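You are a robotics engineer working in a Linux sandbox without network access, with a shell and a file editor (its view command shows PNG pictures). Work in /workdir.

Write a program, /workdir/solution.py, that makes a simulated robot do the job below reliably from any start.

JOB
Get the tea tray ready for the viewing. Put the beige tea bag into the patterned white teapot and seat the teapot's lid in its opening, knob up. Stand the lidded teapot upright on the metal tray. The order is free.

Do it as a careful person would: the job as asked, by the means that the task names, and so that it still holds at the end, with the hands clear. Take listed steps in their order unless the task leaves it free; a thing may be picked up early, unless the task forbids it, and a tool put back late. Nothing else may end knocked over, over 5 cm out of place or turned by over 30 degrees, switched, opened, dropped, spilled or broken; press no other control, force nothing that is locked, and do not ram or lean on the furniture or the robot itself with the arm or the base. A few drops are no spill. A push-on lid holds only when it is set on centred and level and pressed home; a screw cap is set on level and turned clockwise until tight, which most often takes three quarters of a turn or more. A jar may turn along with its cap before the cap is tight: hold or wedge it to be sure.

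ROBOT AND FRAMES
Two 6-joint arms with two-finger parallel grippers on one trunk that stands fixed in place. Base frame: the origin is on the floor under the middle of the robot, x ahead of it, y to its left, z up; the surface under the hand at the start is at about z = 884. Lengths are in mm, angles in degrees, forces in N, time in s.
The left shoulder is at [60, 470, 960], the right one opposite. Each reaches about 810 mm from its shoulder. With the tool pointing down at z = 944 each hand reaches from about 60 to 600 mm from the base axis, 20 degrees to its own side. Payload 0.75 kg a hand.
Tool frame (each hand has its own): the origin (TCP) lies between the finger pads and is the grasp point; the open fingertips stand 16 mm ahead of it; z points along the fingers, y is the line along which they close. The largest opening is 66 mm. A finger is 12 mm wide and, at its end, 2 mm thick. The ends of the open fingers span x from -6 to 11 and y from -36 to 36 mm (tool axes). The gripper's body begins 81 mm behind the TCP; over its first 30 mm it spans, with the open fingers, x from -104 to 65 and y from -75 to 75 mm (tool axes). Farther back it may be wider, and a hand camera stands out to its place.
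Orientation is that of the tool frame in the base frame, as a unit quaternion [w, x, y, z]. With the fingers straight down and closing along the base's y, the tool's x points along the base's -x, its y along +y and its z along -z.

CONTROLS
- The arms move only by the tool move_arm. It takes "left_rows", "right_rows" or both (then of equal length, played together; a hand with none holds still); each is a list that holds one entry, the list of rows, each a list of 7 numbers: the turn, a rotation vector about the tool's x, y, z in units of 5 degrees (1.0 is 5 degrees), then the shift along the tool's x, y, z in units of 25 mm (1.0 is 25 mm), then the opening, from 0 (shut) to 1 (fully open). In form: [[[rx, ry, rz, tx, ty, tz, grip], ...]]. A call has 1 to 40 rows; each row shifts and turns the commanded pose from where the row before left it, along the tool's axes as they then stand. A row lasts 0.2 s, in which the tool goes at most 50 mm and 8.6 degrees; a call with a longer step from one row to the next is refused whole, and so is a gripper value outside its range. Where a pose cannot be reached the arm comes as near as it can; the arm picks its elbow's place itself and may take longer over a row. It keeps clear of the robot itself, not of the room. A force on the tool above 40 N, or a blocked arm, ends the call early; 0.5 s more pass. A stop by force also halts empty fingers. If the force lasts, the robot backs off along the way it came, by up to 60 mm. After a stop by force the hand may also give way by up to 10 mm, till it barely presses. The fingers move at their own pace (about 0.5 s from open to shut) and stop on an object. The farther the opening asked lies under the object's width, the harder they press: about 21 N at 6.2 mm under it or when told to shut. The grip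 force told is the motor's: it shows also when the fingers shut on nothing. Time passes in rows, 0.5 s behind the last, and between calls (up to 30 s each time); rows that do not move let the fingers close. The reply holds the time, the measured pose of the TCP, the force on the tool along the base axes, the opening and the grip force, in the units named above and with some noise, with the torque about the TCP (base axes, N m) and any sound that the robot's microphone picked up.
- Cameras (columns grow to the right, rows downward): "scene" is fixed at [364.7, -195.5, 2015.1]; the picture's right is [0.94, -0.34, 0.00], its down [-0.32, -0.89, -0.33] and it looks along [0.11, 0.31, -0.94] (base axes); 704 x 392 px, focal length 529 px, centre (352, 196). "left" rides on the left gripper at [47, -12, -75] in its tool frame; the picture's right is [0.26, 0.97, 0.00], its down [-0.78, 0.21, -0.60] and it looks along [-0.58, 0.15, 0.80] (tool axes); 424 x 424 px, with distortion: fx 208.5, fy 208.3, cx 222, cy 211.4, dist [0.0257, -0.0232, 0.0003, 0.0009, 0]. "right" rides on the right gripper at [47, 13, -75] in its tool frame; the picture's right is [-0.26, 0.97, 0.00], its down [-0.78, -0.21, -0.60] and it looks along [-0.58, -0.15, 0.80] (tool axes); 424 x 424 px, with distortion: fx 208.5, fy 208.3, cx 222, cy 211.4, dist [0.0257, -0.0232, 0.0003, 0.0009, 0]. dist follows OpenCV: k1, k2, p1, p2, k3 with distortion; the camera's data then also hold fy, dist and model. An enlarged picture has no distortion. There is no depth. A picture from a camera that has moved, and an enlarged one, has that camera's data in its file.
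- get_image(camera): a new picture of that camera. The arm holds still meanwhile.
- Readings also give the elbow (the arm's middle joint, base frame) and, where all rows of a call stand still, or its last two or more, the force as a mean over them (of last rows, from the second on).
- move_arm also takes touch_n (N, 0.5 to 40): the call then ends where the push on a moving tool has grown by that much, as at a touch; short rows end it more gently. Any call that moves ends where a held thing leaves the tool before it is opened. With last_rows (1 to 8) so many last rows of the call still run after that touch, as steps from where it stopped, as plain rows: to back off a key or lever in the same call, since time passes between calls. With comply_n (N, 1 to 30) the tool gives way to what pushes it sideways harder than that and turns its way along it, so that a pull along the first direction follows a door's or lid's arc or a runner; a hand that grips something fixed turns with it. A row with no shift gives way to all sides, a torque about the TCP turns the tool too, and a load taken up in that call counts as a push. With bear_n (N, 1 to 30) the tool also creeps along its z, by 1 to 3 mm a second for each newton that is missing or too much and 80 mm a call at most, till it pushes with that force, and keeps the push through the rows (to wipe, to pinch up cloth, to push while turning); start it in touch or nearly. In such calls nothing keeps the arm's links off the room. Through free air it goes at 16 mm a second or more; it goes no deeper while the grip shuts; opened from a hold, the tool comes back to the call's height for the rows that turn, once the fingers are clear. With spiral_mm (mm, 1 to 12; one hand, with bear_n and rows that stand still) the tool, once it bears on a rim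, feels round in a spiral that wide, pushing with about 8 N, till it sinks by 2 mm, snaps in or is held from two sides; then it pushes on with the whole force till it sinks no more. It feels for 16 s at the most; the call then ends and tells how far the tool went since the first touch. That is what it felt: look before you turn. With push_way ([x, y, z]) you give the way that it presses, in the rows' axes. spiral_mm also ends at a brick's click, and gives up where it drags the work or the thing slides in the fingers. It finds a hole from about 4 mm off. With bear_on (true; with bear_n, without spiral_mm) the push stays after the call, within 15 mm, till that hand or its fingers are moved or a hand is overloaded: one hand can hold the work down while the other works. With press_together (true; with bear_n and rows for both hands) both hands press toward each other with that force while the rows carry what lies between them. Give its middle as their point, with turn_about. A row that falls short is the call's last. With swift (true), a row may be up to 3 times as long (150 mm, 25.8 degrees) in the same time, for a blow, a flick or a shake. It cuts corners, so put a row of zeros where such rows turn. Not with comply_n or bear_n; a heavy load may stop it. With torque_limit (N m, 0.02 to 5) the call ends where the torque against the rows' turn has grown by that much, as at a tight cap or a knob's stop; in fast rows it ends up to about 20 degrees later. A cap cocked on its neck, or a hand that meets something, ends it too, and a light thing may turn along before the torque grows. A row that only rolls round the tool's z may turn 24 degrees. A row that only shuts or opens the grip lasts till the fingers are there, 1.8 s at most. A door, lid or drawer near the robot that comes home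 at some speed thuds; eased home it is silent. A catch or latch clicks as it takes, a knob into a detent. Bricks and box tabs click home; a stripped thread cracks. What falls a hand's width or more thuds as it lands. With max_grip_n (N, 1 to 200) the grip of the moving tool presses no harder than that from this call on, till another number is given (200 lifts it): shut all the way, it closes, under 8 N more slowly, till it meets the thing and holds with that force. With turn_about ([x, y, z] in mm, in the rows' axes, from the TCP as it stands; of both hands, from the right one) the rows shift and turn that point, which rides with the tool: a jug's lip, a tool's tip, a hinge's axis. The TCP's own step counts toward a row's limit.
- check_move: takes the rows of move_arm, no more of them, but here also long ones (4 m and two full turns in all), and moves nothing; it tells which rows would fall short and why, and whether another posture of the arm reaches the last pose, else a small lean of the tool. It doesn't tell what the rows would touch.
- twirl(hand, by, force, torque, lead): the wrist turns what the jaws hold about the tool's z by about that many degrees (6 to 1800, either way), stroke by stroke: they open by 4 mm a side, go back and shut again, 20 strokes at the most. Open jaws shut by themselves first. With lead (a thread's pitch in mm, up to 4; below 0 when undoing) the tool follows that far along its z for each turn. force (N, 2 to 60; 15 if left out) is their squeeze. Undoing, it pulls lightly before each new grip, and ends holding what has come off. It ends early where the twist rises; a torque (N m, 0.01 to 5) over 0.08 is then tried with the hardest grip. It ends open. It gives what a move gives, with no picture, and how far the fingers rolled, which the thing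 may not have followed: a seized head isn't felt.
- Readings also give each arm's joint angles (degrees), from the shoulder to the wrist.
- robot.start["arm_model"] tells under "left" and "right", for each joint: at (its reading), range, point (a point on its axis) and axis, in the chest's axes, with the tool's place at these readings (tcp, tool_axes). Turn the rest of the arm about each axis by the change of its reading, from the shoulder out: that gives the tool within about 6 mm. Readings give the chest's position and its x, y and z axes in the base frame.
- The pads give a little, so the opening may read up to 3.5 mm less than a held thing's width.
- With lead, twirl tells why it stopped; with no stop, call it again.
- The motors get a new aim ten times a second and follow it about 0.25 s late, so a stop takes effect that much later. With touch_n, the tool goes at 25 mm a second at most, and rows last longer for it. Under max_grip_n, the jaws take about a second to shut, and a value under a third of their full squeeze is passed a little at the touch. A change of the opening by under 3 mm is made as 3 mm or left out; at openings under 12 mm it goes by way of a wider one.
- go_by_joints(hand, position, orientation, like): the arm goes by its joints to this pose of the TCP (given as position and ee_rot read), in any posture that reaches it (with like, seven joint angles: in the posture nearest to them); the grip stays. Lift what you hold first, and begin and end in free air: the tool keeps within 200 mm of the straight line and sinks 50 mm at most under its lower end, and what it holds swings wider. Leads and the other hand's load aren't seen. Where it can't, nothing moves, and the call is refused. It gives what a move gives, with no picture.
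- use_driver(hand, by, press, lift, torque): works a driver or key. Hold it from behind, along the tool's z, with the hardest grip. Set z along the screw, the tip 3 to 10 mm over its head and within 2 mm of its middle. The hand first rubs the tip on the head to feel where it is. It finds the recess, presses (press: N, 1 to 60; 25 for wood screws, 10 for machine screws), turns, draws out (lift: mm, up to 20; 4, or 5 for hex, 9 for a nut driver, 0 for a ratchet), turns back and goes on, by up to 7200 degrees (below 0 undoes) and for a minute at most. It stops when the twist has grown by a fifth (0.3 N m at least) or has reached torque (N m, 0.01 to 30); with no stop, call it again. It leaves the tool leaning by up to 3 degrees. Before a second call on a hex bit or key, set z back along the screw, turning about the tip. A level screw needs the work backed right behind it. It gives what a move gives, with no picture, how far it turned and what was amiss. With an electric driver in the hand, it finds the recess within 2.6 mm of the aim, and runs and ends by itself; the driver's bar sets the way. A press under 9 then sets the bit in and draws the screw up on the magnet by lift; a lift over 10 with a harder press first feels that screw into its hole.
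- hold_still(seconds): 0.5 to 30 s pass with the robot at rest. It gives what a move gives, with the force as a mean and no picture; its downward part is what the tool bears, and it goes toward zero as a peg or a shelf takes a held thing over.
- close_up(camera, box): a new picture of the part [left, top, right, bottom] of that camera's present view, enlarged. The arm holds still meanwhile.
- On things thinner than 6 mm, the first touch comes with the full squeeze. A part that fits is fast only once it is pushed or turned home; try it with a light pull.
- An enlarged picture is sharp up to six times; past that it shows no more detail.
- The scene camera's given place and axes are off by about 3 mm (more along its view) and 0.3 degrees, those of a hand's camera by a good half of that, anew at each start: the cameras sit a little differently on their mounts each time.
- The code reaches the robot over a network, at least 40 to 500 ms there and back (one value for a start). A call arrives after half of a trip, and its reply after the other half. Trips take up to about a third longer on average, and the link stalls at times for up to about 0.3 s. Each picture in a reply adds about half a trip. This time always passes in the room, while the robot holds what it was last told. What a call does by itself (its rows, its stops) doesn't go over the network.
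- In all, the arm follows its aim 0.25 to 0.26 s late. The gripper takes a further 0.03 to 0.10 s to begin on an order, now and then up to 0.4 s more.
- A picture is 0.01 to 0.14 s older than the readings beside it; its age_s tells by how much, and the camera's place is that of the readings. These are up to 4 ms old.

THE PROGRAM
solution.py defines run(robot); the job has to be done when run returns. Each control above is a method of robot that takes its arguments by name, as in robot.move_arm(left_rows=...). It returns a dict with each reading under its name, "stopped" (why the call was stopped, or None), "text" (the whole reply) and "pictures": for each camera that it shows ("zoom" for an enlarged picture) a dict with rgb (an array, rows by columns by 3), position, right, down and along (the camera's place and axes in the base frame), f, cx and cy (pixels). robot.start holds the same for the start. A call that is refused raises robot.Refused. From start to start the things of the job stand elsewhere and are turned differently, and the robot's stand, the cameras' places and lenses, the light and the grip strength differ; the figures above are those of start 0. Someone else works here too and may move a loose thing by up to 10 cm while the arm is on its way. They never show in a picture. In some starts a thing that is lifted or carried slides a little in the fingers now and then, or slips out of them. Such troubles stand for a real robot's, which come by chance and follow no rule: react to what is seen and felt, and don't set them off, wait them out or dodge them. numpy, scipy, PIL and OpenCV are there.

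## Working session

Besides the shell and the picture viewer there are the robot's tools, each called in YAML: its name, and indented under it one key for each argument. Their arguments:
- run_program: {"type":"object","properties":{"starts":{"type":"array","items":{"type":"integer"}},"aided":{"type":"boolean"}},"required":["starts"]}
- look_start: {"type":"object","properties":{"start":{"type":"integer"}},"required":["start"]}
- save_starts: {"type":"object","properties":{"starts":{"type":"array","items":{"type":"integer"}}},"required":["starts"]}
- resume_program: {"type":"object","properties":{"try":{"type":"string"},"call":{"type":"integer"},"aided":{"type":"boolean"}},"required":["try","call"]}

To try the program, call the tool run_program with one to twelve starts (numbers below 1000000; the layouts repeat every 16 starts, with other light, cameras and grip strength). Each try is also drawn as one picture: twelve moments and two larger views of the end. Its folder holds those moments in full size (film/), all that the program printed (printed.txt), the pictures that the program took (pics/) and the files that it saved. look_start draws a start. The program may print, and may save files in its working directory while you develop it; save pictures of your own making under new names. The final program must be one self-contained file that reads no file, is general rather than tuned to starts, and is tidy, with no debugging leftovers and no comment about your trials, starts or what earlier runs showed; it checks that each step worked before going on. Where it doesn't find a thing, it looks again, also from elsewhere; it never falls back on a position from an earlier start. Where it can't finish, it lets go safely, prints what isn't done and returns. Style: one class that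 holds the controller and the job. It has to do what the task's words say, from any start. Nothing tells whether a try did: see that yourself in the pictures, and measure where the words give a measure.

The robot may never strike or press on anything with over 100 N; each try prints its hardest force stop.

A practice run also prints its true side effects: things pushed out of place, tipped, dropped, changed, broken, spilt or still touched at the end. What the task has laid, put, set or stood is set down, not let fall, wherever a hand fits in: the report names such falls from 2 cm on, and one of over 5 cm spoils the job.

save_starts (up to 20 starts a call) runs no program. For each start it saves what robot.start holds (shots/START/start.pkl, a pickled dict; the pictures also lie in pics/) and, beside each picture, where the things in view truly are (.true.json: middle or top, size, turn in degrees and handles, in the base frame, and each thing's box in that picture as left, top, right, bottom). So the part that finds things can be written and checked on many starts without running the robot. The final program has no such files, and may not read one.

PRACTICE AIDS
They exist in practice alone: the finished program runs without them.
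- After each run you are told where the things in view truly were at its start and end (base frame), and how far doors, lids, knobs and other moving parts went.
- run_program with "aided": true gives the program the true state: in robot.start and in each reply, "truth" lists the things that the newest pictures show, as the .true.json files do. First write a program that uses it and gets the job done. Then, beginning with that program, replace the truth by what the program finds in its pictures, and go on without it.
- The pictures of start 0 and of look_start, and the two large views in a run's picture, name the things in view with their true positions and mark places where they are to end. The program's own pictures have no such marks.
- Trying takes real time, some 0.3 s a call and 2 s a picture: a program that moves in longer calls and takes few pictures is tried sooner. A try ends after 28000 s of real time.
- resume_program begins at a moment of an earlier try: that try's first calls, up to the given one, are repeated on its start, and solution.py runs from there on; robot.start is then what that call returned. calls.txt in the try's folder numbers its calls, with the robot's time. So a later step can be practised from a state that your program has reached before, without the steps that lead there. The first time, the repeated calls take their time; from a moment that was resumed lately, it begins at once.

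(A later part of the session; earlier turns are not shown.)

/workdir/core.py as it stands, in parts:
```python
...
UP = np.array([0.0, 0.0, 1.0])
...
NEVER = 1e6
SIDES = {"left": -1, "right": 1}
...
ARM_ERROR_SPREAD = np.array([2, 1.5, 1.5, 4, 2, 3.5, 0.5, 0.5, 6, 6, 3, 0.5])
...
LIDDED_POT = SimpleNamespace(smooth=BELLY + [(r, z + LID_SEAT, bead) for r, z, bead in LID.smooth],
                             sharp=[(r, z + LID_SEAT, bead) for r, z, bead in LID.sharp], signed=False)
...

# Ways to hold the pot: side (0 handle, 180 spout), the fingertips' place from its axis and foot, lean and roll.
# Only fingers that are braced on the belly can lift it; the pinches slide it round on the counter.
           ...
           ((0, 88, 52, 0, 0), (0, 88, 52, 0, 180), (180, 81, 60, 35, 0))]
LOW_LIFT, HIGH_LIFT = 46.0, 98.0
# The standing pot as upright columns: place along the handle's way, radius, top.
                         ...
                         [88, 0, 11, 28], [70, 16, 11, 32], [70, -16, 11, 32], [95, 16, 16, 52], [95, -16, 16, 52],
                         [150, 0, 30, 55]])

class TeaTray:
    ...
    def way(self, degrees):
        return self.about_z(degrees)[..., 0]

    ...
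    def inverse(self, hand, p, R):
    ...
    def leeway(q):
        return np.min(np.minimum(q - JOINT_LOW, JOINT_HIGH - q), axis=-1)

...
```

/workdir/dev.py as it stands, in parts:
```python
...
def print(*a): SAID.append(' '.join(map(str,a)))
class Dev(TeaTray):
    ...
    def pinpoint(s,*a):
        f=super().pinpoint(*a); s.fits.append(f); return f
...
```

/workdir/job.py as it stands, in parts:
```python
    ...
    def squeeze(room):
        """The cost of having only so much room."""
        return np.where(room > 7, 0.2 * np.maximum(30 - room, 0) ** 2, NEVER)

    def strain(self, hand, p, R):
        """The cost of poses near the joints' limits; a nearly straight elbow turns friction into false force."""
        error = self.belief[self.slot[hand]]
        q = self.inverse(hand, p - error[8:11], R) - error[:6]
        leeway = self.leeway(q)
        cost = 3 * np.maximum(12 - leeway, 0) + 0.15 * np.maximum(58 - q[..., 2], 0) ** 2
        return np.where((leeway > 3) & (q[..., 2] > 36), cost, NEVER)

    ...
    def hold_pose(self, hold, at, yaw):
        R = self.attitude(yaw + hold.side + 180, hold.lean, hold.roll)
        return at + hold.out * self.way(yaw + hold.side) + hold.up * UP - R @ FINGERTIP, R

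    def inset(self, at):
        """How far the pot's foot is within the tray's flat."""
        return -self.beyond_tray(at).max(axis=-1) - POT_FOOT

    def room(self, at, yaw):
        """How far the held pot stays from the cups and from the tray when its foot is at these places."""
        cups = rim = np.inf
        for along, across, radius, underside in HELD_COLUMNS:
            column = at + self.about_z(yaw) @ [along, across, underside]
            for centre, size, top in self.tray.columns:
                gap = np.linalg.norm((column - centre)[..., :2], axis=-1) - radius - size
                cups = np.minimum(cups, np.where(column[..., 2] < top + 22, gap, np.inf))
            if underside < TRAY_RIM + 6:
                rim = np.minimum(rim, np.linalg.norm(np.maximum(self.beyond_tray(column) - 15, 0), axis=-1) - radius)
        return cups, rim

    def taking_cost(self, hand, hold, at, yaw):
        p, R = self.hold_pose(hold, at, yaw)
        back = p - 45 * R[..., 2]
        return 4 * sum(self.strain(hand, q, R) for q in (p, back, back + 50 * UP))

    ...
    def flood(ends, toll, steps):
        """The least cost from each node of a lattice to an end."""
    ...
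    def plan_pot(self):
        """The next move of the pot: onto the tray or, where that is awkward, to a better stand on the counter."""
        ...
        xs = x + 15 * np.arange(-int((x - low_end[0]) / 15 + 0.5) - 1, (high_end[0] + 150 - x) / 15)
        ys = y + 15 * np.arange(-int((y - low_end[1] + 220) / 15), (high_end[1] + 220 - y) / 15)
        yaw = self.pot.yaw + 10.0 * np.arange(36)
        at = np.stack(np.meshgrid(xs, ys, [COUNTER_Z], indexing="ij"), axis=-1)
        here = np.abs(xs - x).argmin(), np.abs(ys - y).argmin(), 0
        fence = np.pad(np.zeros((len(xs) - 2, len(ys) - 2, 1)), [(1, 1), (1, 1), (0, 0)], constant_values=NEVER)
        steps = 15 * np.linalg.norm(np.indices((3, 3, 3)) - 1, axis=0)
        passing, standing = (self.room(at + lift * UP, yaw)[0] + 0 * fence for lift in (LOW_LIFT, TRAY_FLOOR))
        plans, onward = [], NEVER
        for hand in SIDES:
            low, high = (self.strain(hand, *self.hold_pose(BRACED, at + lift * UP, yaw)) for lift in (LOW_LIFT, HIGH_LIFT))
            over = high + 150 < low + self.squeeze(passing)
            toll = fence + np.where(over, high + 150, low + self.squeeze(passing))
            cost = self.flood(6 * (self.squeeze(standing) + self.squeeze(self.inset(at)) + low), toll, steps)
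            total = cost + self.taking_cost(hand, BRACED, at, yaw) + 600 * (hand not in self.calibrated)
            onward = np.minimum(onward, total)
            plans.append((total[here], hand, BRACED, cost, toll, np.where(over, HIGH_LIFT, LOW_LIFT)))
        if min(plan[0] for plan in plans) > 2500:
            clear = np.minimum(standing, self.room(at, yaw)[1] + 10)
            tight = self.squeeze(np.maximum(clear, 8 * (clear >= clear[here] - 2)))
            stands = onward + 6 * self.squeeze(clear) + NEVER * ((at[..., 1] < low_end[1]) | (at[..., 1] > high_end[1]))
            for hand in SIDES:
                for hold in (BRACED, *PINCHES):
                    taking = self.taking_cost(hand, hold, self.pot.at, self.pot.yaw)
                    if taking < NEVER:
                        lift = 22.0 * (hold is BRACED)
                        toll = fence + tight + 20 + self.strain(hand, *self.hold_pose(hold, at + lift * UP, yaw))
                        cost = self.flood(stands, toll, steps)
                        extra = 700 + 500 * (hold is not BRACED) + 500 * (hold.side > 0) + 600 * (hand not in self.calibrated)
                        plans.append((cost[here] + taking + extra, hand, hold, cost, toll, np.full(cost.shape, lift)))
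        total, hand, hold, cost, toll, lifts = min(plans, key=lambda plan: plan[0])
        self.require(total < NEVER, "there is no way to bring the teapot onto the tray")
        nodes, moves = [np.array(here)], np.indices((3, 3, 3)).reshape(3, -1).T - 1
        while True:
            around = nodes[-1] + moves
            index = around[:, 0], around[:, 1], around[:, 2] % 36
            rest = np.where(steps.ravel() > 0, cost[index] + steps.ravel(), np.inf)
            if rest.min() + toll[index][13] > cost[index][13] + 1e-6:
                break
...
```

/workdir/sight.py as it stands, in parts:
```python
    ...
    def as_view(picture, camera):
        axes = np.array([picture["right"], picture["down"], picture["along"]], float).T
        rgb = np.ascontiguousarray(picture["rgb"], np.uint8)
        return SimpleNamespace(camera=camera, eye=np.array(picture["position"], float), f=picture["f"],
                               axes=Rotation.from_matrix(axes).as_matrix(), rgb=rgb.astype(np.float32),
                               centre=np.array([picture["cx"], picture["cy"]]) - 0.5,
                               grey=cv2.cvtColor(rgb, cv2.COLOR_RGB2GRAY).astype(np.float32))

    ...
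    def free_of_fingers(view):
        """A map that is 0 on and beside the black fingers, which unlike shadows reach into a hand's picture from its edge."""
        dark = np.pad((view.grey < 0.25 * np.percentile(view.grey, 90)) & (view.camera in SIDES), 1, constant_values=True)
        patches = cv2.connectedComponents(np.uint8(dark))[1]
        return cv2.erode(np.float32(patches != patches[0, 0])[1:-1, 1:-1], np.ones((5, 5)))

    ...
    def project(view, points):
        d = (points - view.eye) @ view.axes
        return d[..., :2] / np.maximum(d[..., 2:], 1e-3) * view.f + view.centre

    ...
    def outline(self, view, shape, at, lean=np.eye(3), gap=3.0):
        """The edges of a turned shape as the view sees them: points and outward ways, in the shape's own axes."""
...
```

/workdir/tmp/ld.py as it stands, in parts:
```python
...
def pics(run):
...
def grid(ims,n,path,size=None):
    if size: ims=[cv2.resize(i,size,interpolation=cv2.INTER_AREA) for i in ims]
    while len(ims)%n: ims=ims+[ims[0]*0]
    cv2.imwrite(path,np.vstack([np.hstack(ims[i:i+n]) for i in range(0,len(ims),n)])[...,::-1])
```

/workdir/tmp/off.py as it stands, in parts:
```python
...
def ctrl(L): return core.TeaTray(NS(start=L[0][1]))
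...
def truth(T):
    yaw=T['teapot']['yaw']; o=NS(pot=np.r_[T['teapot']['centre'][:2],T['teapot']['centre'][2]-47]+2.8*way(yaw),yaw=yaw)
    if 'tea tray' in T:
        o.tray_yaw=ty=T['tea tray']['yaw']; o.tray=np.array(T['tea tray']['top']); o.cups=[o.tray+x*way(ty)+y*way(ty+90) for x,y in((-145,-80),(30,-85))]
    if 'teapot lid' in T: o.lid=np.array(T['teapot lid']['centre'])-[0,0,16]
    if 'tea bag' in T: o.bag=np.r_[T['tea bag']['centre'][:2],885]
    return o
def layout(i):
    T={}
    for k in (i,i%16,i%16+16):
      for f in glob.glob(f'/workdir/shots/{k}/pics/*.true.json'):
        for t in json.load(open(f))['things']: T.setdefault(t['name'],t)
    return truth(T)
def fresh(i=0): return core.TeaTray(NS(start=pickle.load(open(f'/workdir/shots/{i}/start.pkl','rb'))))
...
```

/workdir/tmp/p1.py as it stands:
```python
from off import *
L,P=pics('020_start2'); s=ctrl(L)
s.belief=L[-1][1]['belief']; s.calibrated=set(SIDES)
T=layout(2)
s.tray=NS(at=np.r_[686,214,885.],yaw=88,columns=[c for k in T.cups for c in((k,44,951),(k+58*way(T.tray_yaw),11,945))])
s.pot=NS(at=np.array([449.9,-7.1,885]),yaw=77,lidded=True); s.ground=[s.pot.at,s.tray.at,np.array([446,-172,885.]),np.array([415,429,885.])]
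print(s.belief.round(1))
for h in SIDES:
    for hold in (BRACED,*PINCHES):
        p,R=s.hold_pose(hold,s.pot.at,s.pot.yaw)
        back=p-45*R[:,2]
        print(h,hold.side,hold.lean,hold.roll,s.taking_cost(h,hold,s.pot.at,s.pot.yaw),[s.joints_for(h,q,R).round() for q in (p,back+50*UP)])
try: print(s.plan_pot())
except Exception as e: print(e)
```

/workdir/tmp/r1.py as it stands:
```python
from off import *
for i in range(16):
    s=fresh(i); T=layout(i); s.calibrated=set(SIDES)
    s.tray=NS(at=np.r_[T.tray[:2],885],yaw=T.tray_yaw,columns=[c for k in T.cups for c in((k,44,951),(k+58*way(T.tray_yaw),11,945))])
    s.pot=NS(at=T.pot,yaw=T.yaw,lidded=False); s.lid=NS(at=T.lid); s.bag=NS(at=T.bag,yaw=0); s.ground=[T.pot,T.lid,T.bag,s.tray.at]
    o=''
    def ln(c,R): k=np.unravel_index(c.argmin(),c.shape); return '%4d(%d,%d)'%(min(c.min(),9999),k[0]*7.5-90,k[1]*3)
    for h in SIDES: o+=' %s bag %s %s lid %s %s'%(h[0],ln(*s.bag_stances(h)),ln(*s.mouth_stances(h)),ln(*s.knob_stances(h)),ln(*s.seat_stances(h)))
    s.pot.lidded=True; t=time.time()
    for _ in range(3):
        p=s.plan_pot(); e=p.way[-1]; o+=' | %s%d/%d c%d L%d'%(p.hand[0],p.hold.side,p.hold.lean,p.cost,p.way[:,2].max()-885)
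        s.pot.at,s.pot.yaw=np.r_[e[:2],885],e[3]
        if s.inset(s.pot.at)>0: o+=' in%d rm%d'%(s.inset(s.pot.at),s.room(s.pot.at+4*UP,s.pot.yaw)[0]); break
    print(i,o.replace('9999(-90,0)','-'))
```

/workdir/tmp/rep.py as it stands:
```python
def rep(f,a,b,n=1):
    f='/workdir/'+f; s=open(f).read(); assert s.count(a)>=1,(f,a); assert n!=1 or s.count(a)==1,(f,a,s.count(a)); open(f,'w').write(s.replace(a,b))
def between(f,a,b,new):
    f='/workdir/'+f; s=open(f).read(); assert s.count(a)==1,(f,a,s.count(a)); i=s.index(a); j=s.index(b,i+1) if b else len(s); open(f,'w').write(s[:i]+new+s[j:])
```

```bash
cd /workdir/tmp && cp ../job.py job_old.py && cp ../core.py core_old2.py && cat > ed1.py <<'EOF'
from rep import *
between('core.py','# Ways to hold the pot','LOW_LIFT, HIGH_LIFT','''# Ways to hold the pot: side (0 handle, 180 spout), the fingertips' place from its axis and foot, lean, roll and cost.
# Only fingers that are braced on the belly can lift it; the pinches slide it round on the counter.
HOLDS = [SimpleNamespace(side=side, out=out, up=up, lean=lean, roll=roll, cost=cost, braced=out < 60)
         for side, out, up, lean, roll, cost in ((0, 55, 41, 40, 0, 0), (0, 55, 41, 50, 0, 600), (0, 88, 52, 0, 0, 500),
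                                                 (0, 88, 52, 0, 180, 500), (180, 81, 60, 35, 0, 1000))]
''')
rep('core.py','[150, 0, 30, 55]','[160, 0, 35, 45]')
between('job.py','        plans, onward = [], NEVER','        total, hand, hold, cost, toll, lifts','''        plans, onward = [], NEVER
        choices = [(hand, hold, hold.cost + 600 * (hand not in self.calibrated)) for hand in SIDES for hold in HOLDS]
        for hand, hold, extra in (choice for choice in choices if choice[1].braced):
            low, high = (self.strain(hand, *self.hold_pose(hold, at + lift * UP, yaw)) for lift in (LOW_LIFT, HIGH_LIFT))
            over = high + 150 < low + self.squeeze(passing)
            toll = fence + np.where(over, high + 150, low + self.squeeze(passing))
            cost = self.flood(6 * (self.squeeze(standing) + self.squeeze(self.inset(at)) + low), toll, steps)
            total = cost + self.taking_cost(hand, hold, at, yaw) + extra
            onward = np.minimum(onward, total)
            plans.append((total[here], hand, hold, cost, toll, np.where(over, HIGH_LIFT, LOW_LIFT)))
        if min(plan[0] for plan in plans) > 2500:
            clear = np.minimum(standing, self.room(at, yaw)[1] + 10)
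            tight = self.squeeze(np.maximum(clear, 8 * (clear >= clear[here] - 2)))
            stands = onward + 6 * self.squeeze(clear) + NEVER * ((at[..., 1] < low_end[1]) | (at[..., 1] > high_end[1]))
            for hand, hold, extra in choices:
                taking = self.taking_cost(hand, hold, self.pot.at, self.pot.yaw)
                if taking < NEVER:
                    lift = 22.0 * hold.braced
                    toll = fence + tight + 20 + self.strain(hand, *self.hold_pose(hold, at + lift * UP, yaw))
                    cost = self.flood(stands, toll, steps)
                    plans.append((cost[here] + taking + extra + 700, hand, hold, cost, toll, np.full(cost.shape, lift)))
''')
EOF
python3 ed1.py && sed -i 's/for hold in (BRACED,\*PINCHES)/for hold in HOLDS/' p1.py && time python3 p1.py && time python3 r1.py | cut -d'|' -f2- | nl -v0
```

```text
[  0.2   0.3  -0.    1.3   1.1  -0.8  -0.1   0.5   6.9   0.6   0.1  -0.2  -0.2   0.2  -0.5  -1.5   4.   -1.7  -0.    0.5   3.1   4.    2.4   0.3 449.8  -7.2
 422.4 424.4]
left 0 40 0 0.0 [array([ 34.,  36.,  68.,  40.,  64., -83.]), array([ 31.,  31.,  61.,  38.,  76., -76.])]
left 0 50 0 0.0 [array([ 31.,  36.,  74.,  54.,  63., -94.]), array([ 27.,  30.,  69.,  50.,  72., -87.])]
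left 0 0 0 12000000.0 [array([ 44.,  49.,  33.,  -1.,  97., -58.]), array([ 44.,  51.,  12.,  -1., 115., -58.])]
left 0 0 180 12000000.0 [array([ 44.,  48.,  35.,  -2.,  96., 122.]), array([ 44.,  51.,  12.,  -2., 116., 122.])]
left 180 35 0 12000000.0 [array([ 63.,  66.,  12., -29., 126., 129.]), array([ 65.,  61.,  12., -31., 132., 127.])]
right 0 40 0 12000000.0 [array([ 56.,  69.,  12., -18., 132., 151.]), array([ 57.,  63.,  12., -19., 138., 150.])]
right 0 50 0 12000000.0 [array([ 57.,  71.,  12., -24., 139., 147.]), array([ 58.,  66.,  12., -27., 144., 145.])]
right 0 0 0 12000000.0 [array([ 53.,  62.,  12.,   1., 102., 158.]), array([ 53.,  55.,  12.,   1., 109., 158.])]
right 0 0 180 12000000.0 [array([ 53.,  62.,  12.,   2., 101., -22.]), array([ 53.,  55.,  12.,   2., 108., -22.])]
right 180 35 0 0.0 [array([ 38.,  17.,  94.,  33.,  41., -56.]), array([ 35.,  10.,  88.,  29.,  54., -50.])]
namespace(hand='left', hold=namespace(side=0, out=55, up=41, lean=50, roll=0, cost=600, braced=True), way=array([[449.9,  -7.1, 931. ,  77. ],
       [464.9,  -7.1, 931. ,  77. ],
       [479.9,  -7.1, 931. ,  77. ],
       [494.9,  -7.1, 931. ,  87. ],
       [509.9,  -7.1, 931. ,  87. ],
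       [524.9,  -7.1, 931. ,  97. ],
       [539.9,  -7.1, 931. ,  97. ],
       [554.9,  -7.1, 931. ,  97. ],
       [569.9,  -7.1, 931. , 107. ],
       [584.9,  -7.1, 931. , 107. ],
       [599.9,  -7.1, 931. , 117. ],
       [614.9,  -7.1, 931. , 117. ],
       [629.9,  -7.1, 931. , 127. ],
       [644.9,   7.9, 931. , 137. ],
       [659.9,  22.9, 931. , 147. ],
       [674.9,  22.9, 931. , 147. ],
       [689.9,  37.9, 931. , 147. ],
       [704.9,  52.9, 931. , 157. ],
       [719.9,  67.9, 931. , 157. ],
       [734.9,  82.9, 931. , 157. ],
       [734.9,  97.9, 931. , 157. ],
       [749.9, 112.9, 931. , 147. ],
       [749.9, 127.9, 931. , 137. ],
       [749.9, 142.9, 931. , 137. ],
       [749.9, 157.9, 931. , 137. ],
       [749.9, 172.9, 931. , 137. ],
       [749.9, 187.9, 931. , 137. ],
       [749.9, 202.9, 931. , 137. ],
       [749.9, 217.9, 931. , 137. ],
       [749.9, 232.9, 931. , 137. ],
       [749.9, 247.9, 931. , 137. ],
       [749.9, 262.9, 931. , 137. ],
       [764.9, 277.9, 931. , 137. ],
       [764.9, 292.9, 931. , 137. ],
       [749.9, 307.9, 931. , 127. ],
       [734.9, 322.9, 931. , 117. ]]), cost=np.float64(2407.5855458946676))
     0	 l0/40 c459 L46 in29 rm31
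     1	 r0/40 c257 L46 in27 rm30
     2	 l0/40 c2534 L46 in7 rm8
     3	 r0/40 c858 L46 in21 rm19
     4	 l0/40 c1222 L46 in17 rm14
     5	 l0/40 c312 L46 in28 rm47
     6	 r0/40 c897 L46 in13 rm39
     7	 l0/40 c1237 L46 in15 rm28
     8	 l0/40 c638 L46 in30 rm45
     9	 l0/40 c1137 L46 in21 rm20
    10	 r0/40 c344 L46 in24 rm34
    11	 l0/0 c1951 L0 | l0/40 c648 L46 in40 rm29
    12	 r0/40 c503 L46 in33 rm31
    13	 l180/35 c2203 L0 | l0/40 c272 L46 in25 rm44
    14	 l0/40 c246 L46 in28 rm38
    15	 l0/40 c782 L46 in35 rm31
real	0m1.270s
user	0m1.222s
sys	0m0.186s

real	0m16.446s
user	0m15.063s
sys	0m1.560s
```

```bash
cd /workdir/tmp && cat > r2.py <<'EOF'
from off import *
import sys
from multiprocessing import Pool
def one(a):
    i,k=a; rng=np.random.default_rng(100*i+k)
    s=fresh(i); T=layout(i); s.calibrated=set(SIDES)
    s.belief[:24]=rng.normal(size=24)*np.r_[ARM_ERROR_SPREAD,ARM_ERROR_SPREAD]*.6
    s.tray=NS(at=np.r_[T.tray[:2],885],yaw=T.tray_yaw,columns=[c for k in T.cups for c in((k,44,951),(k+58*way(T.tray_yaw),11,945))])
    for _ in range(100):
        at=T.pot+(k>0)*rng.uniform(50,100)*way(rng.uniform(0,360))
        if min(s.room(at,T.yaw))>0 and at[0]>250: break
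    s.pot=NS(at=at,yaw=T.yaw,lidded=True); s.ground=[T.pot,T.lid,T.bag,s.tray.at,at]
    o='%2d %s %4.0f'%(i,(at-T.pot)[:2].round(),T.yaw); worst=0; m=99
    for _ in range(4):
        try: p=s.plan_pot()
        except RuntimeError: return 'FAIL '+o+' at %s'%s.pot.at[:2].round()
        e=p.way[-1]; o+=' | %s%d/%d c%d L%d'%(p.hand[0],p.hold.side,p.hold.lean,p.cost,p.way[:,2].max()-885); worst=max(worst,p.cost)
        s.pot.at,s.pot.yaw=np.r_[e[:2],885],e[3]
        if s.inset(s.pot.at)>0: m=min(s.inset(s.pot.at),s.room(s.pot.at+4*UP,s.pot.yaw)[0]); o+=' in%d rm%d'%(s.inset(s.pot.at),s.room(s.pot.at+4*UP,s.pot.yaw)[0]); break
    else: return 'LOOP '+o
    return ('HARD ' if worst>3000 or m<10 else 'ok   ')+o
if __name__=='__main__':
    Ls=[int(x) for x in sys.argv[2:]] or range(16)
    R=Pool(2).map(one,[(i,k) for i in Ls for k in range(int(sys.argv[1]))])
    for r in R:
        if not r.startswith('ok') or len(sys.argv)>2: print(r)
    print(len(R),sum(r[:4] in('FAIL','LOOP') for r in R))
EOF
sed -i 's/(0, 55, 41, 50, 0, 600)/(0, 55, 41, 50, 0, 300)/' ../core.py; export OMP_NUM_THREADS=1 OPENBLAS_NUM_THREADS=1; time python3 r2.py 12
```

```text
HARD  2 [0. 0.]   72 | l0/50 c2368 L46 in7 rm8
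FAIL  2 [-59. -29.]   72 at [375.  38.]
FAIL  2 [-53.  35.]   72 at [381. 102.]
HARD  2 [ 34. -63.]   72 | l0/50 c2454 L46 in9 rm10
HARD  2 [-32. -79.]   72 | l0/50 c2482 L46 in11 rm8
HARD  2 [-28. -67.]   72 | l0/50 c2333 L46 in10 rm8
HARD  2 [-75.  16.]   72 | l0/50 c2423 L46 in7 rm12
HARD  2 [-53. -62.]   72 | l0/50 c2064 L46 in20 rm9
FAIL  2 [-14. -87.]   72 at [421. -21.]
HARD  2 [31. 44.]   72 | l0/50 c2259 L46 in8 rm8
FAIL  2 [39. 68.]   72 at [474. 135.]
192 4
real	1m57.597s
user	3m14.371s
sys	0m23.686s
```

```bash
cd /workdir/tmp && cat > p3.py <<'EOF'
from off import *
i=2
s=fresh(i); T=layout(i); print(T)
s.tray=NS(at=np.r_[T.tray[:2],885],yaw=T.tray_yaw,columns=[c for k in T.cups for c in((k,44,951),(k+58*way(T.tray_yaw),11,945))])
xs=np.arange(500,850,5.); ys=np.arange(0,450,5.); yaw=np.arange(0,360,5.)
at=np.stack(np.meshgrid(xs,ys,[885.],indexing='ij'),-1)
room=s.room(at+4*UP,yaw)[0]; ins=s.inset(at)+0*room
m=np.minimum(room,ins)
for h in SIDES:
  for lean in (30,40,50,60):
    hold=NS(side=0,out=55,up=41,lean=lean,roll=0)
    p,R=s.hold_pose(hold,at+LOW_LIFT*UP,yaw); st=s.strain(h,p,R); q=s.inverse(h,p,R)
    for q2 in (36,45,55):
        ok=(s.leeway(q)>3)&(q[...,2]>q2); mm=np.where(ok,m,-99); k=np.unravel_index(mm.argmax(),mm.shape)
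        print(h,lean,q2,'best margin %.0f at'%mm[k],xs[k[0]],ys[k[1]],yaw[k[2]],q[k].round())
EOF
python3 p3.py; ls ../shots/2/pics
```

```text
namespace(pot=array([434.865,  66.663, 885.   ]), yaw=72.0, tray_yaw=-92.0, tray=array([689., 216., 889.]), cups=[array([614.109, 363.704, 889.   ]), array([603.005, 188.985, 889.   ])], lid=array([419., 431., 885.]), bag=array([ 450., -170.,  885.]))
left 30 36 best margin 6 at 730.0 255.0 175.0 [21. 43. 42. -9. 66. 18.]
left 30 45 best margin 5 at 725.0 250.0 170.0 [21. 41. 46. -6. 63. 12.]
left 30 55 best margin 4 at 675.0 265.0 180.0 [ 24.  30.  66. -14.  57.  29.]
left 40 36 best margin 8 at 755.0 335.0 135.0 [  0.  47.  39.  30.  66. -50.]
left 40 45 best margin 6 at 730.0 255.0 175.0 [ 22.  35.  61. -15.  46.  24.]
left 40 55 best margin 6 at 730.0 255.0 175.0 [ 22.  35.  61. -15.  46.  24.]
left 50 36 best margin 13 at 750.0 330.0 125.0 [ -4.  49.  40.  45.  67. -68.]
left 50 45 best margin 9 at 740.0 335.0 125.0 [ -4.  46.  47.  47.  65. -71.]
left 50 55 best margin 6 at 730.0 255.0 175.0 [ 23.  30.  74. -29.  30.  38.]
left 60 36 best margin 18 at 745.0 325.0 120.0 [ -6.  50.  44.  59.  67. -82.]
left 60 45 best margin 14 at 740.0 330.0 120.0 [ -7.  49.  47.  60.  67. -83.]
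left 60 55 best margin 9 at 740.0 335.0 125.0 [ -6.  44.  56.  61.  60. -85.]
right 30 36 best margin -53 at 560.0 40.0 220.0 [47. 46. 37. -4. 67.  8.]
right 30 45 best margin -61 at 555.0 30.0 225.0 [45. 42. 45. -0. 63.  0.]
right 30 55 best margin -76 at 540.0 15.0 220.0 [47. 36. 56. -4. 59.  8.]
right 40 36 best margin -24 at 590.0 65.0 220.0 [47. 48. 37. -6. 55.  9.]
right 40 45 best margin -35 at 580.0 55.0 220.0 [47. 43. 46. -6. 51.  9.]
right 40 55 best margin -48 at 565.0 45.0 220.0 [48. 38. 56. -7. 47. 10.]
right 50 36 best margin -11 at 625.0 80.0 220.0 [46. 51. 36. -7. 43.  9.]
right 50 45 best margin -14 at 610.0 75.0 220.0 [47. 46. 46. -8. 38. 11.]
right 50 55 best margin -24 at 590.0 70.0 220.0 [ 48.  41.  55. -11.  34.  14.]
right 60 36 best margin 1 at 655.0 90.0 220.0 [45. 54. 37. -8. 29.  9.]
right 60 45 best margin -3 at 645.0 85.0 225.0 [43. 50. 45.  4. 25. -5.]
right 60 55 best margin -11 at 625.0 80.0 225.0 [44. 44. 55.  3. 21. -3.]
000_left.json
000_left.png
000_left.true.json
000_right.json
000_right.png
000_right.true.json
000_scene.json
000_scene.png
000_scene.true.json
```

View /workdir/shots/2/pics/000_scene.png

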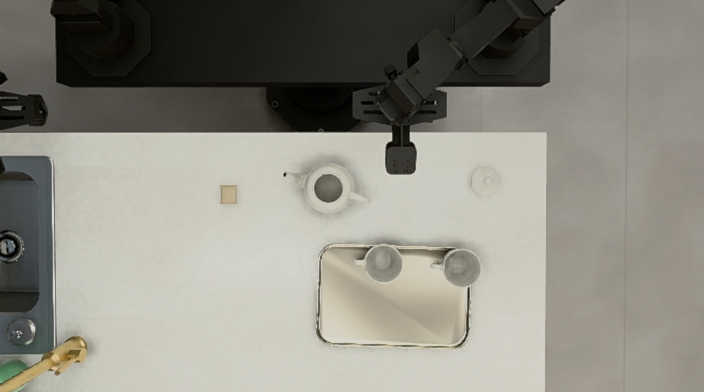

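```bash
cd /workdir/runs && grep -h EXP 021_*/notes.txt | sort -k3,3n -k4,4n -k5,5n -s | cut -d' ' -f2- | cut -c1-120
```

```text
EXP 40 55 43 w 7.4 7.4 6.9 pushed 7 t0 tilt 0 4 rose 47.0 err [-2.1  0.9  0.6]
EXP 40 55 43 w 7.2 7.2 7.2 pushed 7 t0 tilt 1 0 rose 47.0 err [ 0.6 -1.4  0.6]
EXP 40 55 43 w 8.1 8.1 8.1 pushed 11 t0 tilt 2 1 rose 44.0 err [ 0.5 -1.8  3.7]
EXP 50 49 43 w 7.0 7.0 7.0 pushed 18 t1 tilt 1 1 rose 47.0 err [-0.4  1.6  1 ]
EXP 50 49 43 w 6.8 6.8 6.8 pushed 11 t0 tilt 2 2 rose 43.0 err [0.5 0  1 ]
EXP 50 49 43 w 7.8 7.4 7.8 pushed 16 t0 tilt 1 1 rose 42.0 err [ 0.2 -0.4  2.6]
EXP 50 55 33 w 7.4 7.2 7.7 pushed 7 t1 tilt 3 25 rose 40.0 err [-0.6  1  -0.1]
EXP 50 55 33 w 7.9 7.9 7.6 pushed 5 t0 tilt 3 3 rose 43.0 err [ 0.5 -0.4 -0.2]
EXP 50 55 33 w 7.1 7.1 7.1 pushed 9 t0 tilt 1 2 rose 42.0 err [-0.4  0.8  1.7]
EXP 50 55 38 w 6.6 6.6 6.7 pushed 5 t0 tilt 1 3 rose 44.0 err [-0.4  0.2 -0.3]
EXP 50 55 38 w 6.5 6.5 6.5 pushed 6 t0 tilt 2 2 rose 44.0 err [ 0.6 -0.7 -0.7]
EXP 50 55 38 w 6.8 6.8 7.1 pushed 11 t0 tilt 1 0 rose 44.0 err [0.4 0.6 2.1]
EXP 50 55 43 w 7.2 7.0 7.2 pushed 9 t0 tilt 2 10 rose 44.0 err [-0.8  1.3  0.7]
EXP 50 55 43 w 6.8 6.8 6.8 pushed 7 t0 tilt 1 0 rose 46.0 err [ 0.2 -0.3 -0.4]
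EXP 50 55 43 w 7.4 7.4 7.8 pushed 11 t0 tilt 1 1 rose 46.0 err [1.1 0.5 1.8]
EXP 50 55 48 w 7.8 7.8 9.3 pushed 6 t0 tilt 1 35 rose 46.0 err [-1.6 -0.6  0.5]
EXP 50 55 48 w 9.0 9.0 9.0 pushed 10 t0 tilt 1 1 rose 43.0 err [0.1 0.8 3.7]
EXP 50 61 43 w 6.9 6.9 6.9 pushed 2 t1 tilt 1 1 rose 46.0 err [-1.2 -0.4  0.1]
EXP 50 61 43 w 7.8 7.4 7.8 pushed 5 t0 tilt 1 1 rose 43.0 err [-1.3  0.8  2.5]
EXP 57 55 43 w 7.0 7.0 7.4 pushed 7 t0 tilt 1 6 rose 44.0 err [-1.7  2.1 -0 ]
EXP 57 55 43 w 6.8 6.8 6.8 pushed 7 t0 tilt 0 1 rose 46.0 err [ 0.7 -0.5 -0.2]
EXP 57 55 43 w 7.4 7.4 7.4 pushed 10 t0 tilt 1 1 rose 42.0 err [-2.2  1.5  3.2]
```

```bash
cd /workdir/tmp && python3 - <<'EOF'
from rep import *
rep('core.py','(0, 55, 41, 50, 0, 300)','(0, 55, 41, 56, 0, 300)')
rep('core.py','[160, 0, 35, 45]','[160, 0, 35, 41]')
rep('job.py','column[..., 2] < top + 22','column[..., 2] < top + 20')
rep('job.py','return np.where(room > 7, 0.2 * np.maximum(30 - room, 0) ** 2, NEVER)','return np.where(room > 3, 0.2 * np.maximum(30 - room, 0) ** 2 + 10 * np.maximum(9 - room, 0) ** 2, NEVER)')
rep('job.py','np.maximum(clear, 8 * (clear >= clear[here] - 2))','np.maximum(clear, 9 * (clear >= clear[here] - 2))')
EOF
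export OMP_NUM_THREADS=1 OPENBLAS_NUM_THREADS=1; time python3 r2.py 24 2
```

```text
ok    2 [0. 0.]   72 | l0/56 c1888 L46 in12 rm17
HARD  2 [-59. -29.]   72 | l0/56 c1762 L46 in20 rm9
ok    2 [-49. -17.]   72 | l0/56 c1684 L46 in16 rm13
ok    2 [-53.  35.]   72 | l0/56 c1877 L46 in17 rm12
HARD  2 [ 34. -63.]   72 | l0/56 c2054 L46 in9 rm10
ok    2 [-32. -79.]   72 | l0/56 c1889 L46 in11 rm20
ok    2 [-28. -67.]   72 | l0/56 c1945 L46 in14 rm10
ok    2 [-75.  16.]   72 | l0/56 c1940 L46 in13 rm17
HARD  2 [-53. -62.]   72 | l0/56 c1716 L46 in20 rm9
ok    2 [-14. -87.]   72 | l0/56 c1652 L46 in20 rm10
ok    2 [31. 44.]   72 | l0/56 c1947 L46 in12 rm17
ok    2 [39. 68.]   72 | l0/56 c1920 L46 in14 rm16
HARD  2 [31. 50.]   72 | l0/56 c2079 L46 in17 rm7
ok    2 [16. 96.]   72 | l0/56 c1854 L46 in11 rm21
ok    2 [-21.  92.]   72 | l0/56 c1695 L46 in18 rm13
ok    2 [-65. -22.]   72 | l0/56 c1806 L46 in14 rm16
ok    2 [44. 55.]   72 | l0/56 c1800 L46 in12 rm20
ok    2 [-39. -35.]   72 | l0/56 c1829 L46 in12 rm14
ok    2 [41. 42.]   72 | l0/56 c1889 L46 in16 rm13
HARD  2 [34. 88.]   72 | l0/56 c1885 L46 in9 rm26
HARD  2 [-12. -63.]   72 | l0/56 c2061 L46 in10 rm9
ok    2 [-92.  39.]   72 | l0/56 c2005 L46 in12 rm20
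ok    2 [  2. -62.]   72 | l0/56 c2055 L46 in10 rm12
ok    2 [-84.   3.]   72 | l0/56 c1721 L46 in19 rm11
24 0
real	0m13.786s
user	0m22.664s
sys	0m2.742s
```

```bash
cd /workdir/tmp && cat h4.py h3.py ds.py; cat > m1.py <<'EOF'
from off import *
L,P=pics('021_start14'); s=ctrl(L)
ims=[]
for i,(k,o) in enumerate(L):
    if k=='pic' and o['cam']=='scene' and 215<i<260: print(i,o['tag'],o['args']['box'])
EOF
python3 m1.py; grep -n "NONE\|survey" ../runs/021_start14/notes.txt | cut -c1-150
```

```text
from off import *
D=pickle.load(open('droop.pkl','rb')); s=fresh(0)
FOOTED=NS(smooth=BELLY,sharp=[(37,1,1)],signed=False)
def hyp(view,hold,t):
    p,R=view.pose; hp,hR=s.hold_pose(hold,np.zeros(3),0.0); M=R@hR.T; foot=p-M@hp; pivot=np.array([82,0,52.])
    lean=M@s.about_y(-t); return foot+M@pivot-lean@pivot,lean,M
if __name__=='__main__':
  ims=[]
  for d in [d for d in D if d.tilt>9][::2][:6]+[d for d in D if d.tilt<3 and d.tag==''][::5][:6]:
    v=d.v; at,lean,M=hyp(v,d.hold,d.tilt); im=cv2.resize(show(v,1.5),None,fx=2,fy=2,interpolation=cv2.INTER_CUBIC)
    P,_=s.outline(v,FOOTED,at,lean,5); u=s.project(v,at+P@lean.T)*2+.5
    for a in u: cv2.circle(im,tuple(int(round(k)) for k in a),1,(255,0,0),-1)
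    im=im[30:430,230:630].copy(); cv2.putText(im,'%s t%d %s'%(d.run,d.tilt,(d.hold.lean,d.hold.out,d.hold.up)),(3,390),0,.5,(255,0,0)); ims.append(im)
  grid(ims,4,'v.png')
from off import *
def data():
    out=[]
    for r in runs('015','016','018','019','020','021'):
        L,P=pics(r); s=ctrl(L)
        ex=[l.split() for l in open(f'/workdir/runs/{r}/notes.txt') if 'EXP' in l]; k=-1
        for p in P:
            if p['cam']=='scene' or p['o']['args']['box']!=[0,0,424,424] or len(p['o']['belief'])!=28: continue
            if p['tag'] not in('shut','up','','carry_pot') : continue
            w=p['o'][p['cam']+'_grip_width']
            if p['tag']=='shut': k+=1
            if r[:3]=='019': lean,o,u=40,*map(float,ex[k][2:4])
            elif r[:3]=='021': lean,o,u=map(float,ex[k][2:5])
            else:
                lean,o,u=(40,55,43) if r[:3]=='020' else (40,57,39)
                if w>12: continue
            v=hview(s,p); out.append(NS(run=r,tag=p['tag'],k=k,hold=NS(side=0,roll=0,lean=lean,out=o,up=u),v=v,w=w,tilt=p['o']['T']['teapot']['tilt']))
    return out
if __name__=='__main__':
    D=data(); pickle.dump(D,open('droop.pkl','wb')); print(len(D),sorted(d.tilt for d in D if d.tilt>4))
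from off import *
def surveys(*pre,lidded=None):
    """(run,index,tray picture,pot picture,truth) of distinct surveys"""
    for r in runs(*pre):
        L=pickle.load(open(f'/workdir/runs/{r}/log.pkl','rb')); seen=set()
        idx=[i for i,(k,o) in enumerate(L) if k=='pic' and o['tag'].endswith('survey/find')]
        for a,b in zip(idx,idx[1:]):
            if b!=a+1 or a-1 in idx or b+1 in idx: continue
            T=L[b][1]['T']
            if 'teapot' not in T or 'tea tray' not in T: continue
            key=(tuple(T['teapot']['centre']),tuple(T['teapot lid']['centre']) if 'teapot lid' in T else 0)
            lid='teapot lid' in T and T['teapot lid']['centre'][2]>950
            if key in seen or (lidded is not None and lid!=lidded): continue
            seen.add(key); s=ctrl(L); t=truth(T); t.lidded=lid; t.T=T
            yield r,b,s,s.as_view(L[a][1]['pictures']['zoom'],'scene'),s.as_view(L[b][1]['pictures']['zoom'],'scene'),t
224 survey/find [273, 153, 623, 348]
225 survey/find [197, 141, 475, 296]
226 survey/find [0, 0, 704, 392]
227 survey/find [449, 193, 704, 334]
228 survey/find [350, 226, 632, 383]
229 survey/find [334, 162, 608, 315]
230 survey/find [334, 160, 608, 313]
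231 survey/find [206, 54, 530, 235]
232 survey/find [153, 42, 399, 180]
233 survey/find [273, 141, 549, 295]
234 survey/find [161, 26, 402, 161]
235 survey/find [148, 59, 400, 199]
236 survey/find [121, 187, 489, 392]
237 survey/find [197, 148, 477, 304]
238 survey/find [291, 229, 580, 390]
239 survey/find [144, 174, 427, 332]
240 survey/find [199, 169, 483, 327]
241 survey/find [163, 136, 515, 332]
242 survey/find [198, 148, 478, 305]
243 survey/find [317, 134, 588, 285]
244 survey/find [273, 141, 549, 295]
245 survey/find [199, 168, 484, 326]
246 survey/find [297, 101, 629, 286]
247 survey/find [334, 162, 609, 315]
248 survey/find [197, 148, 477, 304]
249 survey/find [273, 141, 550, 295]
250 survey/find [330, 168, 606, 322]
251 survey/find [246, 188, 612, 392]
252 survey/find [334, 162, 609, 315]
253 survey/find [351, 226, 633, 382]
254 survey/find [197, 148, 477, 304]
255 survey/find [198, 169, 483, 328]
1:#5 measure_pot NONE 
2:#6 measure_pot NONE 
3:#7 measure_pot NONE 
4:#8 survey pot [342  155.2 885 ] 117 lidded 0 (0.97/1.00 t0) tray [644 145] 119 cols 4 inset -189 T bag [400 -20 890] pot [351 148 932] 117.0 t0 lid 
8:#21 survey pot [342  155.2 885 ] 117 lidded 0 (0.97/1.00 t0) tray [644 145] 119 cols 4 inset -189 T bag [400 -20 890] pot [351 148 932] 117.0 t0 lid
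13:#35 survey pot [342  155.2 885 ] 117 lidded 0 (0.97/1.00 t0) tray [644 145] 119 cols 4 inset -189 T bag [400 -20 890] pot [351 148 932] 117.0 t0 li
28:#81 survey pot [341  156.7 885 ] 117 lidded 2 (0.26/0.29 t0) tray [644 145] 119 cols 4 inset -189 T bag [400 -20 890] pot [351 148 932] 117.0 t0 li
29:#83 survey pot [341.1 156.5 885 ] 117 lidded 2 (0.26/0.25 t0) tray [644 145] 119 cols 4 inset -189 T bag [400 -20 890] pot [351 148 932] 117.0 t0 l
30:#85 survey pot [341.3 156.3 885 ] 117 lidded 2 (0.26/0.21 t0) tray [644 145] 119 cols 4 inset -189 T bag [400 -20 890] pot [351 148 932] 117.0 t0 l
32:#87 survey pot [341.3 156.2 885 ] 117 lidded 2 (0.26/0.24 t0) tray [644 145] 119 cols 4 inset -189 T bag [400 -20 890] pot [351 148 932] 117.0 t0 l
37:#132 survey pot [349.3 149.5 885 ] 118 lidded 2 (0.22/0.18 t0) tray [644 145] 119 cols 4 inset -186 T bag [400 -20 890] pot [359 142 932] 118.0 t0 
42:#179 survey pot [350.6 148.3 885 ] 119 lidded 2 (0.24/0.21 t1) tray [644 145] 119 cols 4 inset -185 T bag [400 -20 890] pot [361 140 932] 118.0 t0 
47:#225 measure_pot NONE 0.19/0.22 t0
48:#227 measure_pot NONE 0.19/0.22 t0
49:#228 measure_pot NONE 0.19/0.22 t0
50:#229 measure_pot NONE 0.19/0.22 t0
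51:#230 measure_pot NONE 0.19/0.22 t0
52:#232 measure_pot NONE 0.19/0.22 t0
53:#233 measure_pot NONE 0.21/0.22 t0
54:#234 measure_pot NONE 0.21/0.22 t0
55:#235 measure_pot NONE 0.21/0.22 t0
56:#237 measure_pot NONE 0.20/0.24 t0
57:#238 measure_pot NONE 0.20/0.24 t0
58:#239 measure_pot NONE 0.18/0.23 t0
59:#240 measure_pot NONE 0.20/0.25 t0
60:#242 measure_pot NONE 0.20/0.23 t0
61:#243 measure_pot NONE 0.20/0.23 t0
62:#244 measure_pot NONE 0.20/0.20 t0
63:#245 measure_pot NONE 0.20/0.22 t0
64:#247 measure_pot NONE 0.20/0.22 t0
65:#248 measure_pot NONE 0.21/0.24 t0
66:#249 measure_pot NONE 0.19/0.18 t0
67:#250 measure_pot NONE 0.19/0.18 t0
68:#252 measure_pot NONE 0.19/0.18 t0
69:#253 measure_pot NONE 0.19/0.18 t0
70:#254 measure_pot NONE 0.21/0.25 t0
71:#255 measure_pot NONE 0.19/0.22 t0
72:#258 measure_pot NONE 0.19/0.22 t0
73:#259 measure_pot NONE 0.19/0.22 t0
74:#260 measure_pot NONE 0.19/0.22 t0
75:#261 measure_pot NONE 0.19/0.22 t0
76:#264 measure_pot NONE 0.19/0.22 t0
77:#265 measure_pot NONE 0.19/0.22 t0
78:#266 measure_pot NONE 0.19/0.22 t0
79:#267 measure_pot NONE 0.19/0.22 t0
80:#270 measure_pot NONE 0.19/0.22 t0
81:#271 measure_pot NONE 0.19/0.22 t0
82:#272 measure_pot NONE 0.19/0.22 t0
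83:#273 measure_pot NONE 0.19/0.22 t0
84:#277 measure_pot NONE 0.19/0.22 t0
85:#278 measure_pot NONE 0.19/0.22 t0
86:#279 measure_pot NONE 0.51/0.58 t2
87:#280 measure_pot NONE 0.50/0.62 t2
88:#283 measure_pot NONE 0.50/0.62 t2
89:#284 measure_pot NONE 0.50/0.62 t2
90:#285 measure_pot NONE 0.50/0.62 t2
91:#286 measure_pot NONE 0.50/0.62 t2
94:#289 measure_pot NONE 0.19/0.24 t0
95:#291 measure_pot NONE 0.19/0.24 t0
96:#292 measure_pot NONE 0.19/0.24 t0
97:#293 measure_pot NONE 0.19/0.24 t0
98:#294 measure_pot NONE 0.19/0.24 t0
99:#296 measure_pot NONE 0.19/0.24 t0
100:#297 measure_pot NONE 0.19/0.16 t0
101:#298 measure_pot NONE 0.19/0.16 t0
102:#299 measure_pot NONE 0.19/0.16 t0
103:#301 measure_pot NONE 0.21/0.25 t0
104:#302 measure_pot NONE 0.21/0.25 t0
105:#303 measure_pot NONE 0.18/0.22 t0
106:#304 measure_pot NONE 0.20/0.24 t0
107:#306 measure_pot NONE 0.20/0.24 t0
108:#307 measure_pot NONE 0.20/0.24 t0
109:#308 measure_pot NONE 0.21/0.19 t0
110:#309 measure_pot NONE 0.20/0.24 t0
111:#311 measure_pot NONE 0.20/0.24 t0
112:#312 measure_pot NONE 0.20/0.25 t0
113:#313 measure_pot NONE 0.20/0.22 t0
114:#314 measure_pot NONE 0.20/0.22 t0
115:#316 measure_pot NONE 0.20/0.22 t0
116:#317 measure_pot NONE 0.20/0.22 t0
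117:#318 measure_pot NONE 0.20/0.25 t0
118:#319 measure_pot NONE 0.20/0.24 t0
119:#322 measure_pot NONE 0.20/0.24 t0
120:#323 measure_pot NONE 0.20/0.24 t0
121:#324 measure_pot NONE 0.20/0.24 t0
122:#325 measure_pot NONE 0.20/0.24 t0
123:#328 measure_pot NONE 0.20/0.24 t0
124:#329 measure_pot NONE 0.20/0.24 t0
125:#330 measure_pot NONE 0.20/0.24 t0
126:#331 measure_pot NONE 0.20/0.24 t0
127:#334 measure_pot NONE 0.20/0.24 t0
128:#335 measure_pot NONE 0.20/0.24 t0
129:#336 measure_pot NONE 0.20/0.24 t0
130:#337 measure_pot NONE 0.20/0.24 t0
131:#341 measure_pot NONE 0.20/0.24 t0
132:#342 measure_pot NONE 0.20/0.24 t0
133:#343 measure_pot NONE 0.20/0.24 t0
134:#344 measure_pot NONE 0.20/0.24 t0
135:#347 measure_pot NONE 0.20/0.24 t0
136:#348 measure_pot NONE 0.20/0.24 t0
137:#349 measure_pot NONE 0.20/0.24 t0
138:#350 measure_pot NONE 0.20/0.24 t0
141:#353 measure_pot NONE 0.19/0.23 t0
142:#355 measure_pot NONE 0.19/0.23 t0
143:#356 measure_pot NONE 0.19/0.23 t0
144:#357 measure_pot NONE 0.19/0.23 t0
145:#358 measure_pot NONE 0.19/0.23 t0
146:#360 measure_pot NONE 0.19/0.23 t0
147:#361 measure_pot NONE 0.19/0.23 t0
148:#362 measure_pot NONE 0.21/0.19 t0
149:#363 measure_pot NONE 0.21/0.19 t0
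150:#365 measure_pot NONE 0.20/0.24 t0
151:#366 measure_pot NONE 0.20/0.24 t0
152:#367 measure_pot NONE 0.19/0.23 t0
153:#368 measure_pot NONE 0.20/0.22 t0
154:#370 measure_pot NONE 0.21/0.24 t0
155:#371 measure_pot NONE 0.21/0.24 t0
156:#372 measure_pot NONE 0.21/0.19 t0
157:#373 measure_pot NONE 0.20/0.24 t0
158:#375 measure_pot NONE 0.20/0.24 t0
159:#376 measure_pot NONE 0.21/0.24 t0
160:#377 measure_pot NONE 0.20/0.19 t0
161:#378 measure_pot NONE 0.20/0.19 t0
162:#380 measure_pot NONE 0.20/0.19 t0
163:#381 measure_pot NONE 0.20/0.19 t0
164:#382 measure_pot NONE 0.20/0.25 t0
165:#383 measure_pot NONE 0.20/0.24 t0
166:#386 measure_pot NONE 0.20/0.24 t0
167:#387 measure_pot NONE 0.20/0.24 t0
168:#388 measure_pot NONE 0.20/0.24 t0
169:#389 measure_pot NONE 0.20/0.24 t0
170:#392 measure_pot NONE 0.20/0.24 t0
171:#393 measure_pot NONE 0.20/0.24 t0
172:#394 measure_pot NONE 0.20/0.24 t0
173:#395 measure_pot NONE 0.20/0.24 t0
174:#398 measure_pot NONE 0.20/0.24 t0
175:#399 measure_pot NONE 0.20/0.24 t0
176:#400 measure_pot NONE 0.20/0.24 t0
177:#401 measure_pot NONE 0.20/0.24 t0
178:#405 measure_pot NONE 0.49/0.55 t5
179:#406 measure_pot NONE 0.49/0.55 t5
181:#408 survey pot [355.8 148.5 885 ] 114 lidded 2 (0.43/0.49 t1) tray [644 145] 119 cols 4 inset -180 T bag [400 -20 890] pot [361 142 932] 119.0 t0
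186:#453 survey pot [353  145.9 885 ] 114 lidded 2 (0.25/0.26 t1) tray [644 145] 119 cols 4 inset -184 T bag [400 -20 890] pot [363 138 932] 114.0 t0 
191:#502 survey pot [349.4 148.4 885 ] 119 lidded 2 (0.23/0.26 t1) tray [644 145] 119 cols 4 inset -186 T bag [400 -20 890] pot [360 141 932] 119.0 t0
```

```bash
cd /workdir/tmp && cat > m2.py <<'EOF'
from off import *
L,P=pics('021_start14'); s=ctrl(L)
ims=[]
for i in (225,81):
    o=L[i][1]; v=s.as_view(o['pictures']['zoom'],'scene'); v.free=s.free_of_fingers(v); t=truth(o['T'])
    fit=s.pinpoint(v,LIDDED_POT,t.pot,10); c=s.project(v,fit.at+50*UP).astype(int)
    print(np.percentile(v.grey,[20,50,80,95]),fit.score,fit.at-t.pot, v.rgb[c[1],c[0]])
    for k in (0,1):
        g=np.clip((v.grey-150)/(255-150),0,1)**2*255 if k==0 else v.grey
        im=cv2.resize(np.dstack([g]*3).astype(np.uint8),None,fx=3,fy=3,interpolation=cv2.INTER_CUBIC)
        if k:
            P_,_=s.outline(v,LIDDED_POT,fit.at,gap=5)
            for a in s.project(v,fit.at+P_)*3+1: cv2.circle(im,tuple(int(round(x)) for x in a),1,(255,0,0),-1)
        ims.append(im[c[1]*3-250:c[1]*3+250,c[0]*3-280:c[0]*3+280])
grid(ims,2,'v.png')
EOF
python3 m2.py
```

```text
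[ 74. 253. 255. 255.] 0.19108297493576723 [-8.775  5.308  0.009] [254. 254. 254.]
[ 74. 253. 255. 255.] 0.26061903457785557 [-8.749  6.252 -0.017] [255. 255. 255.]
```

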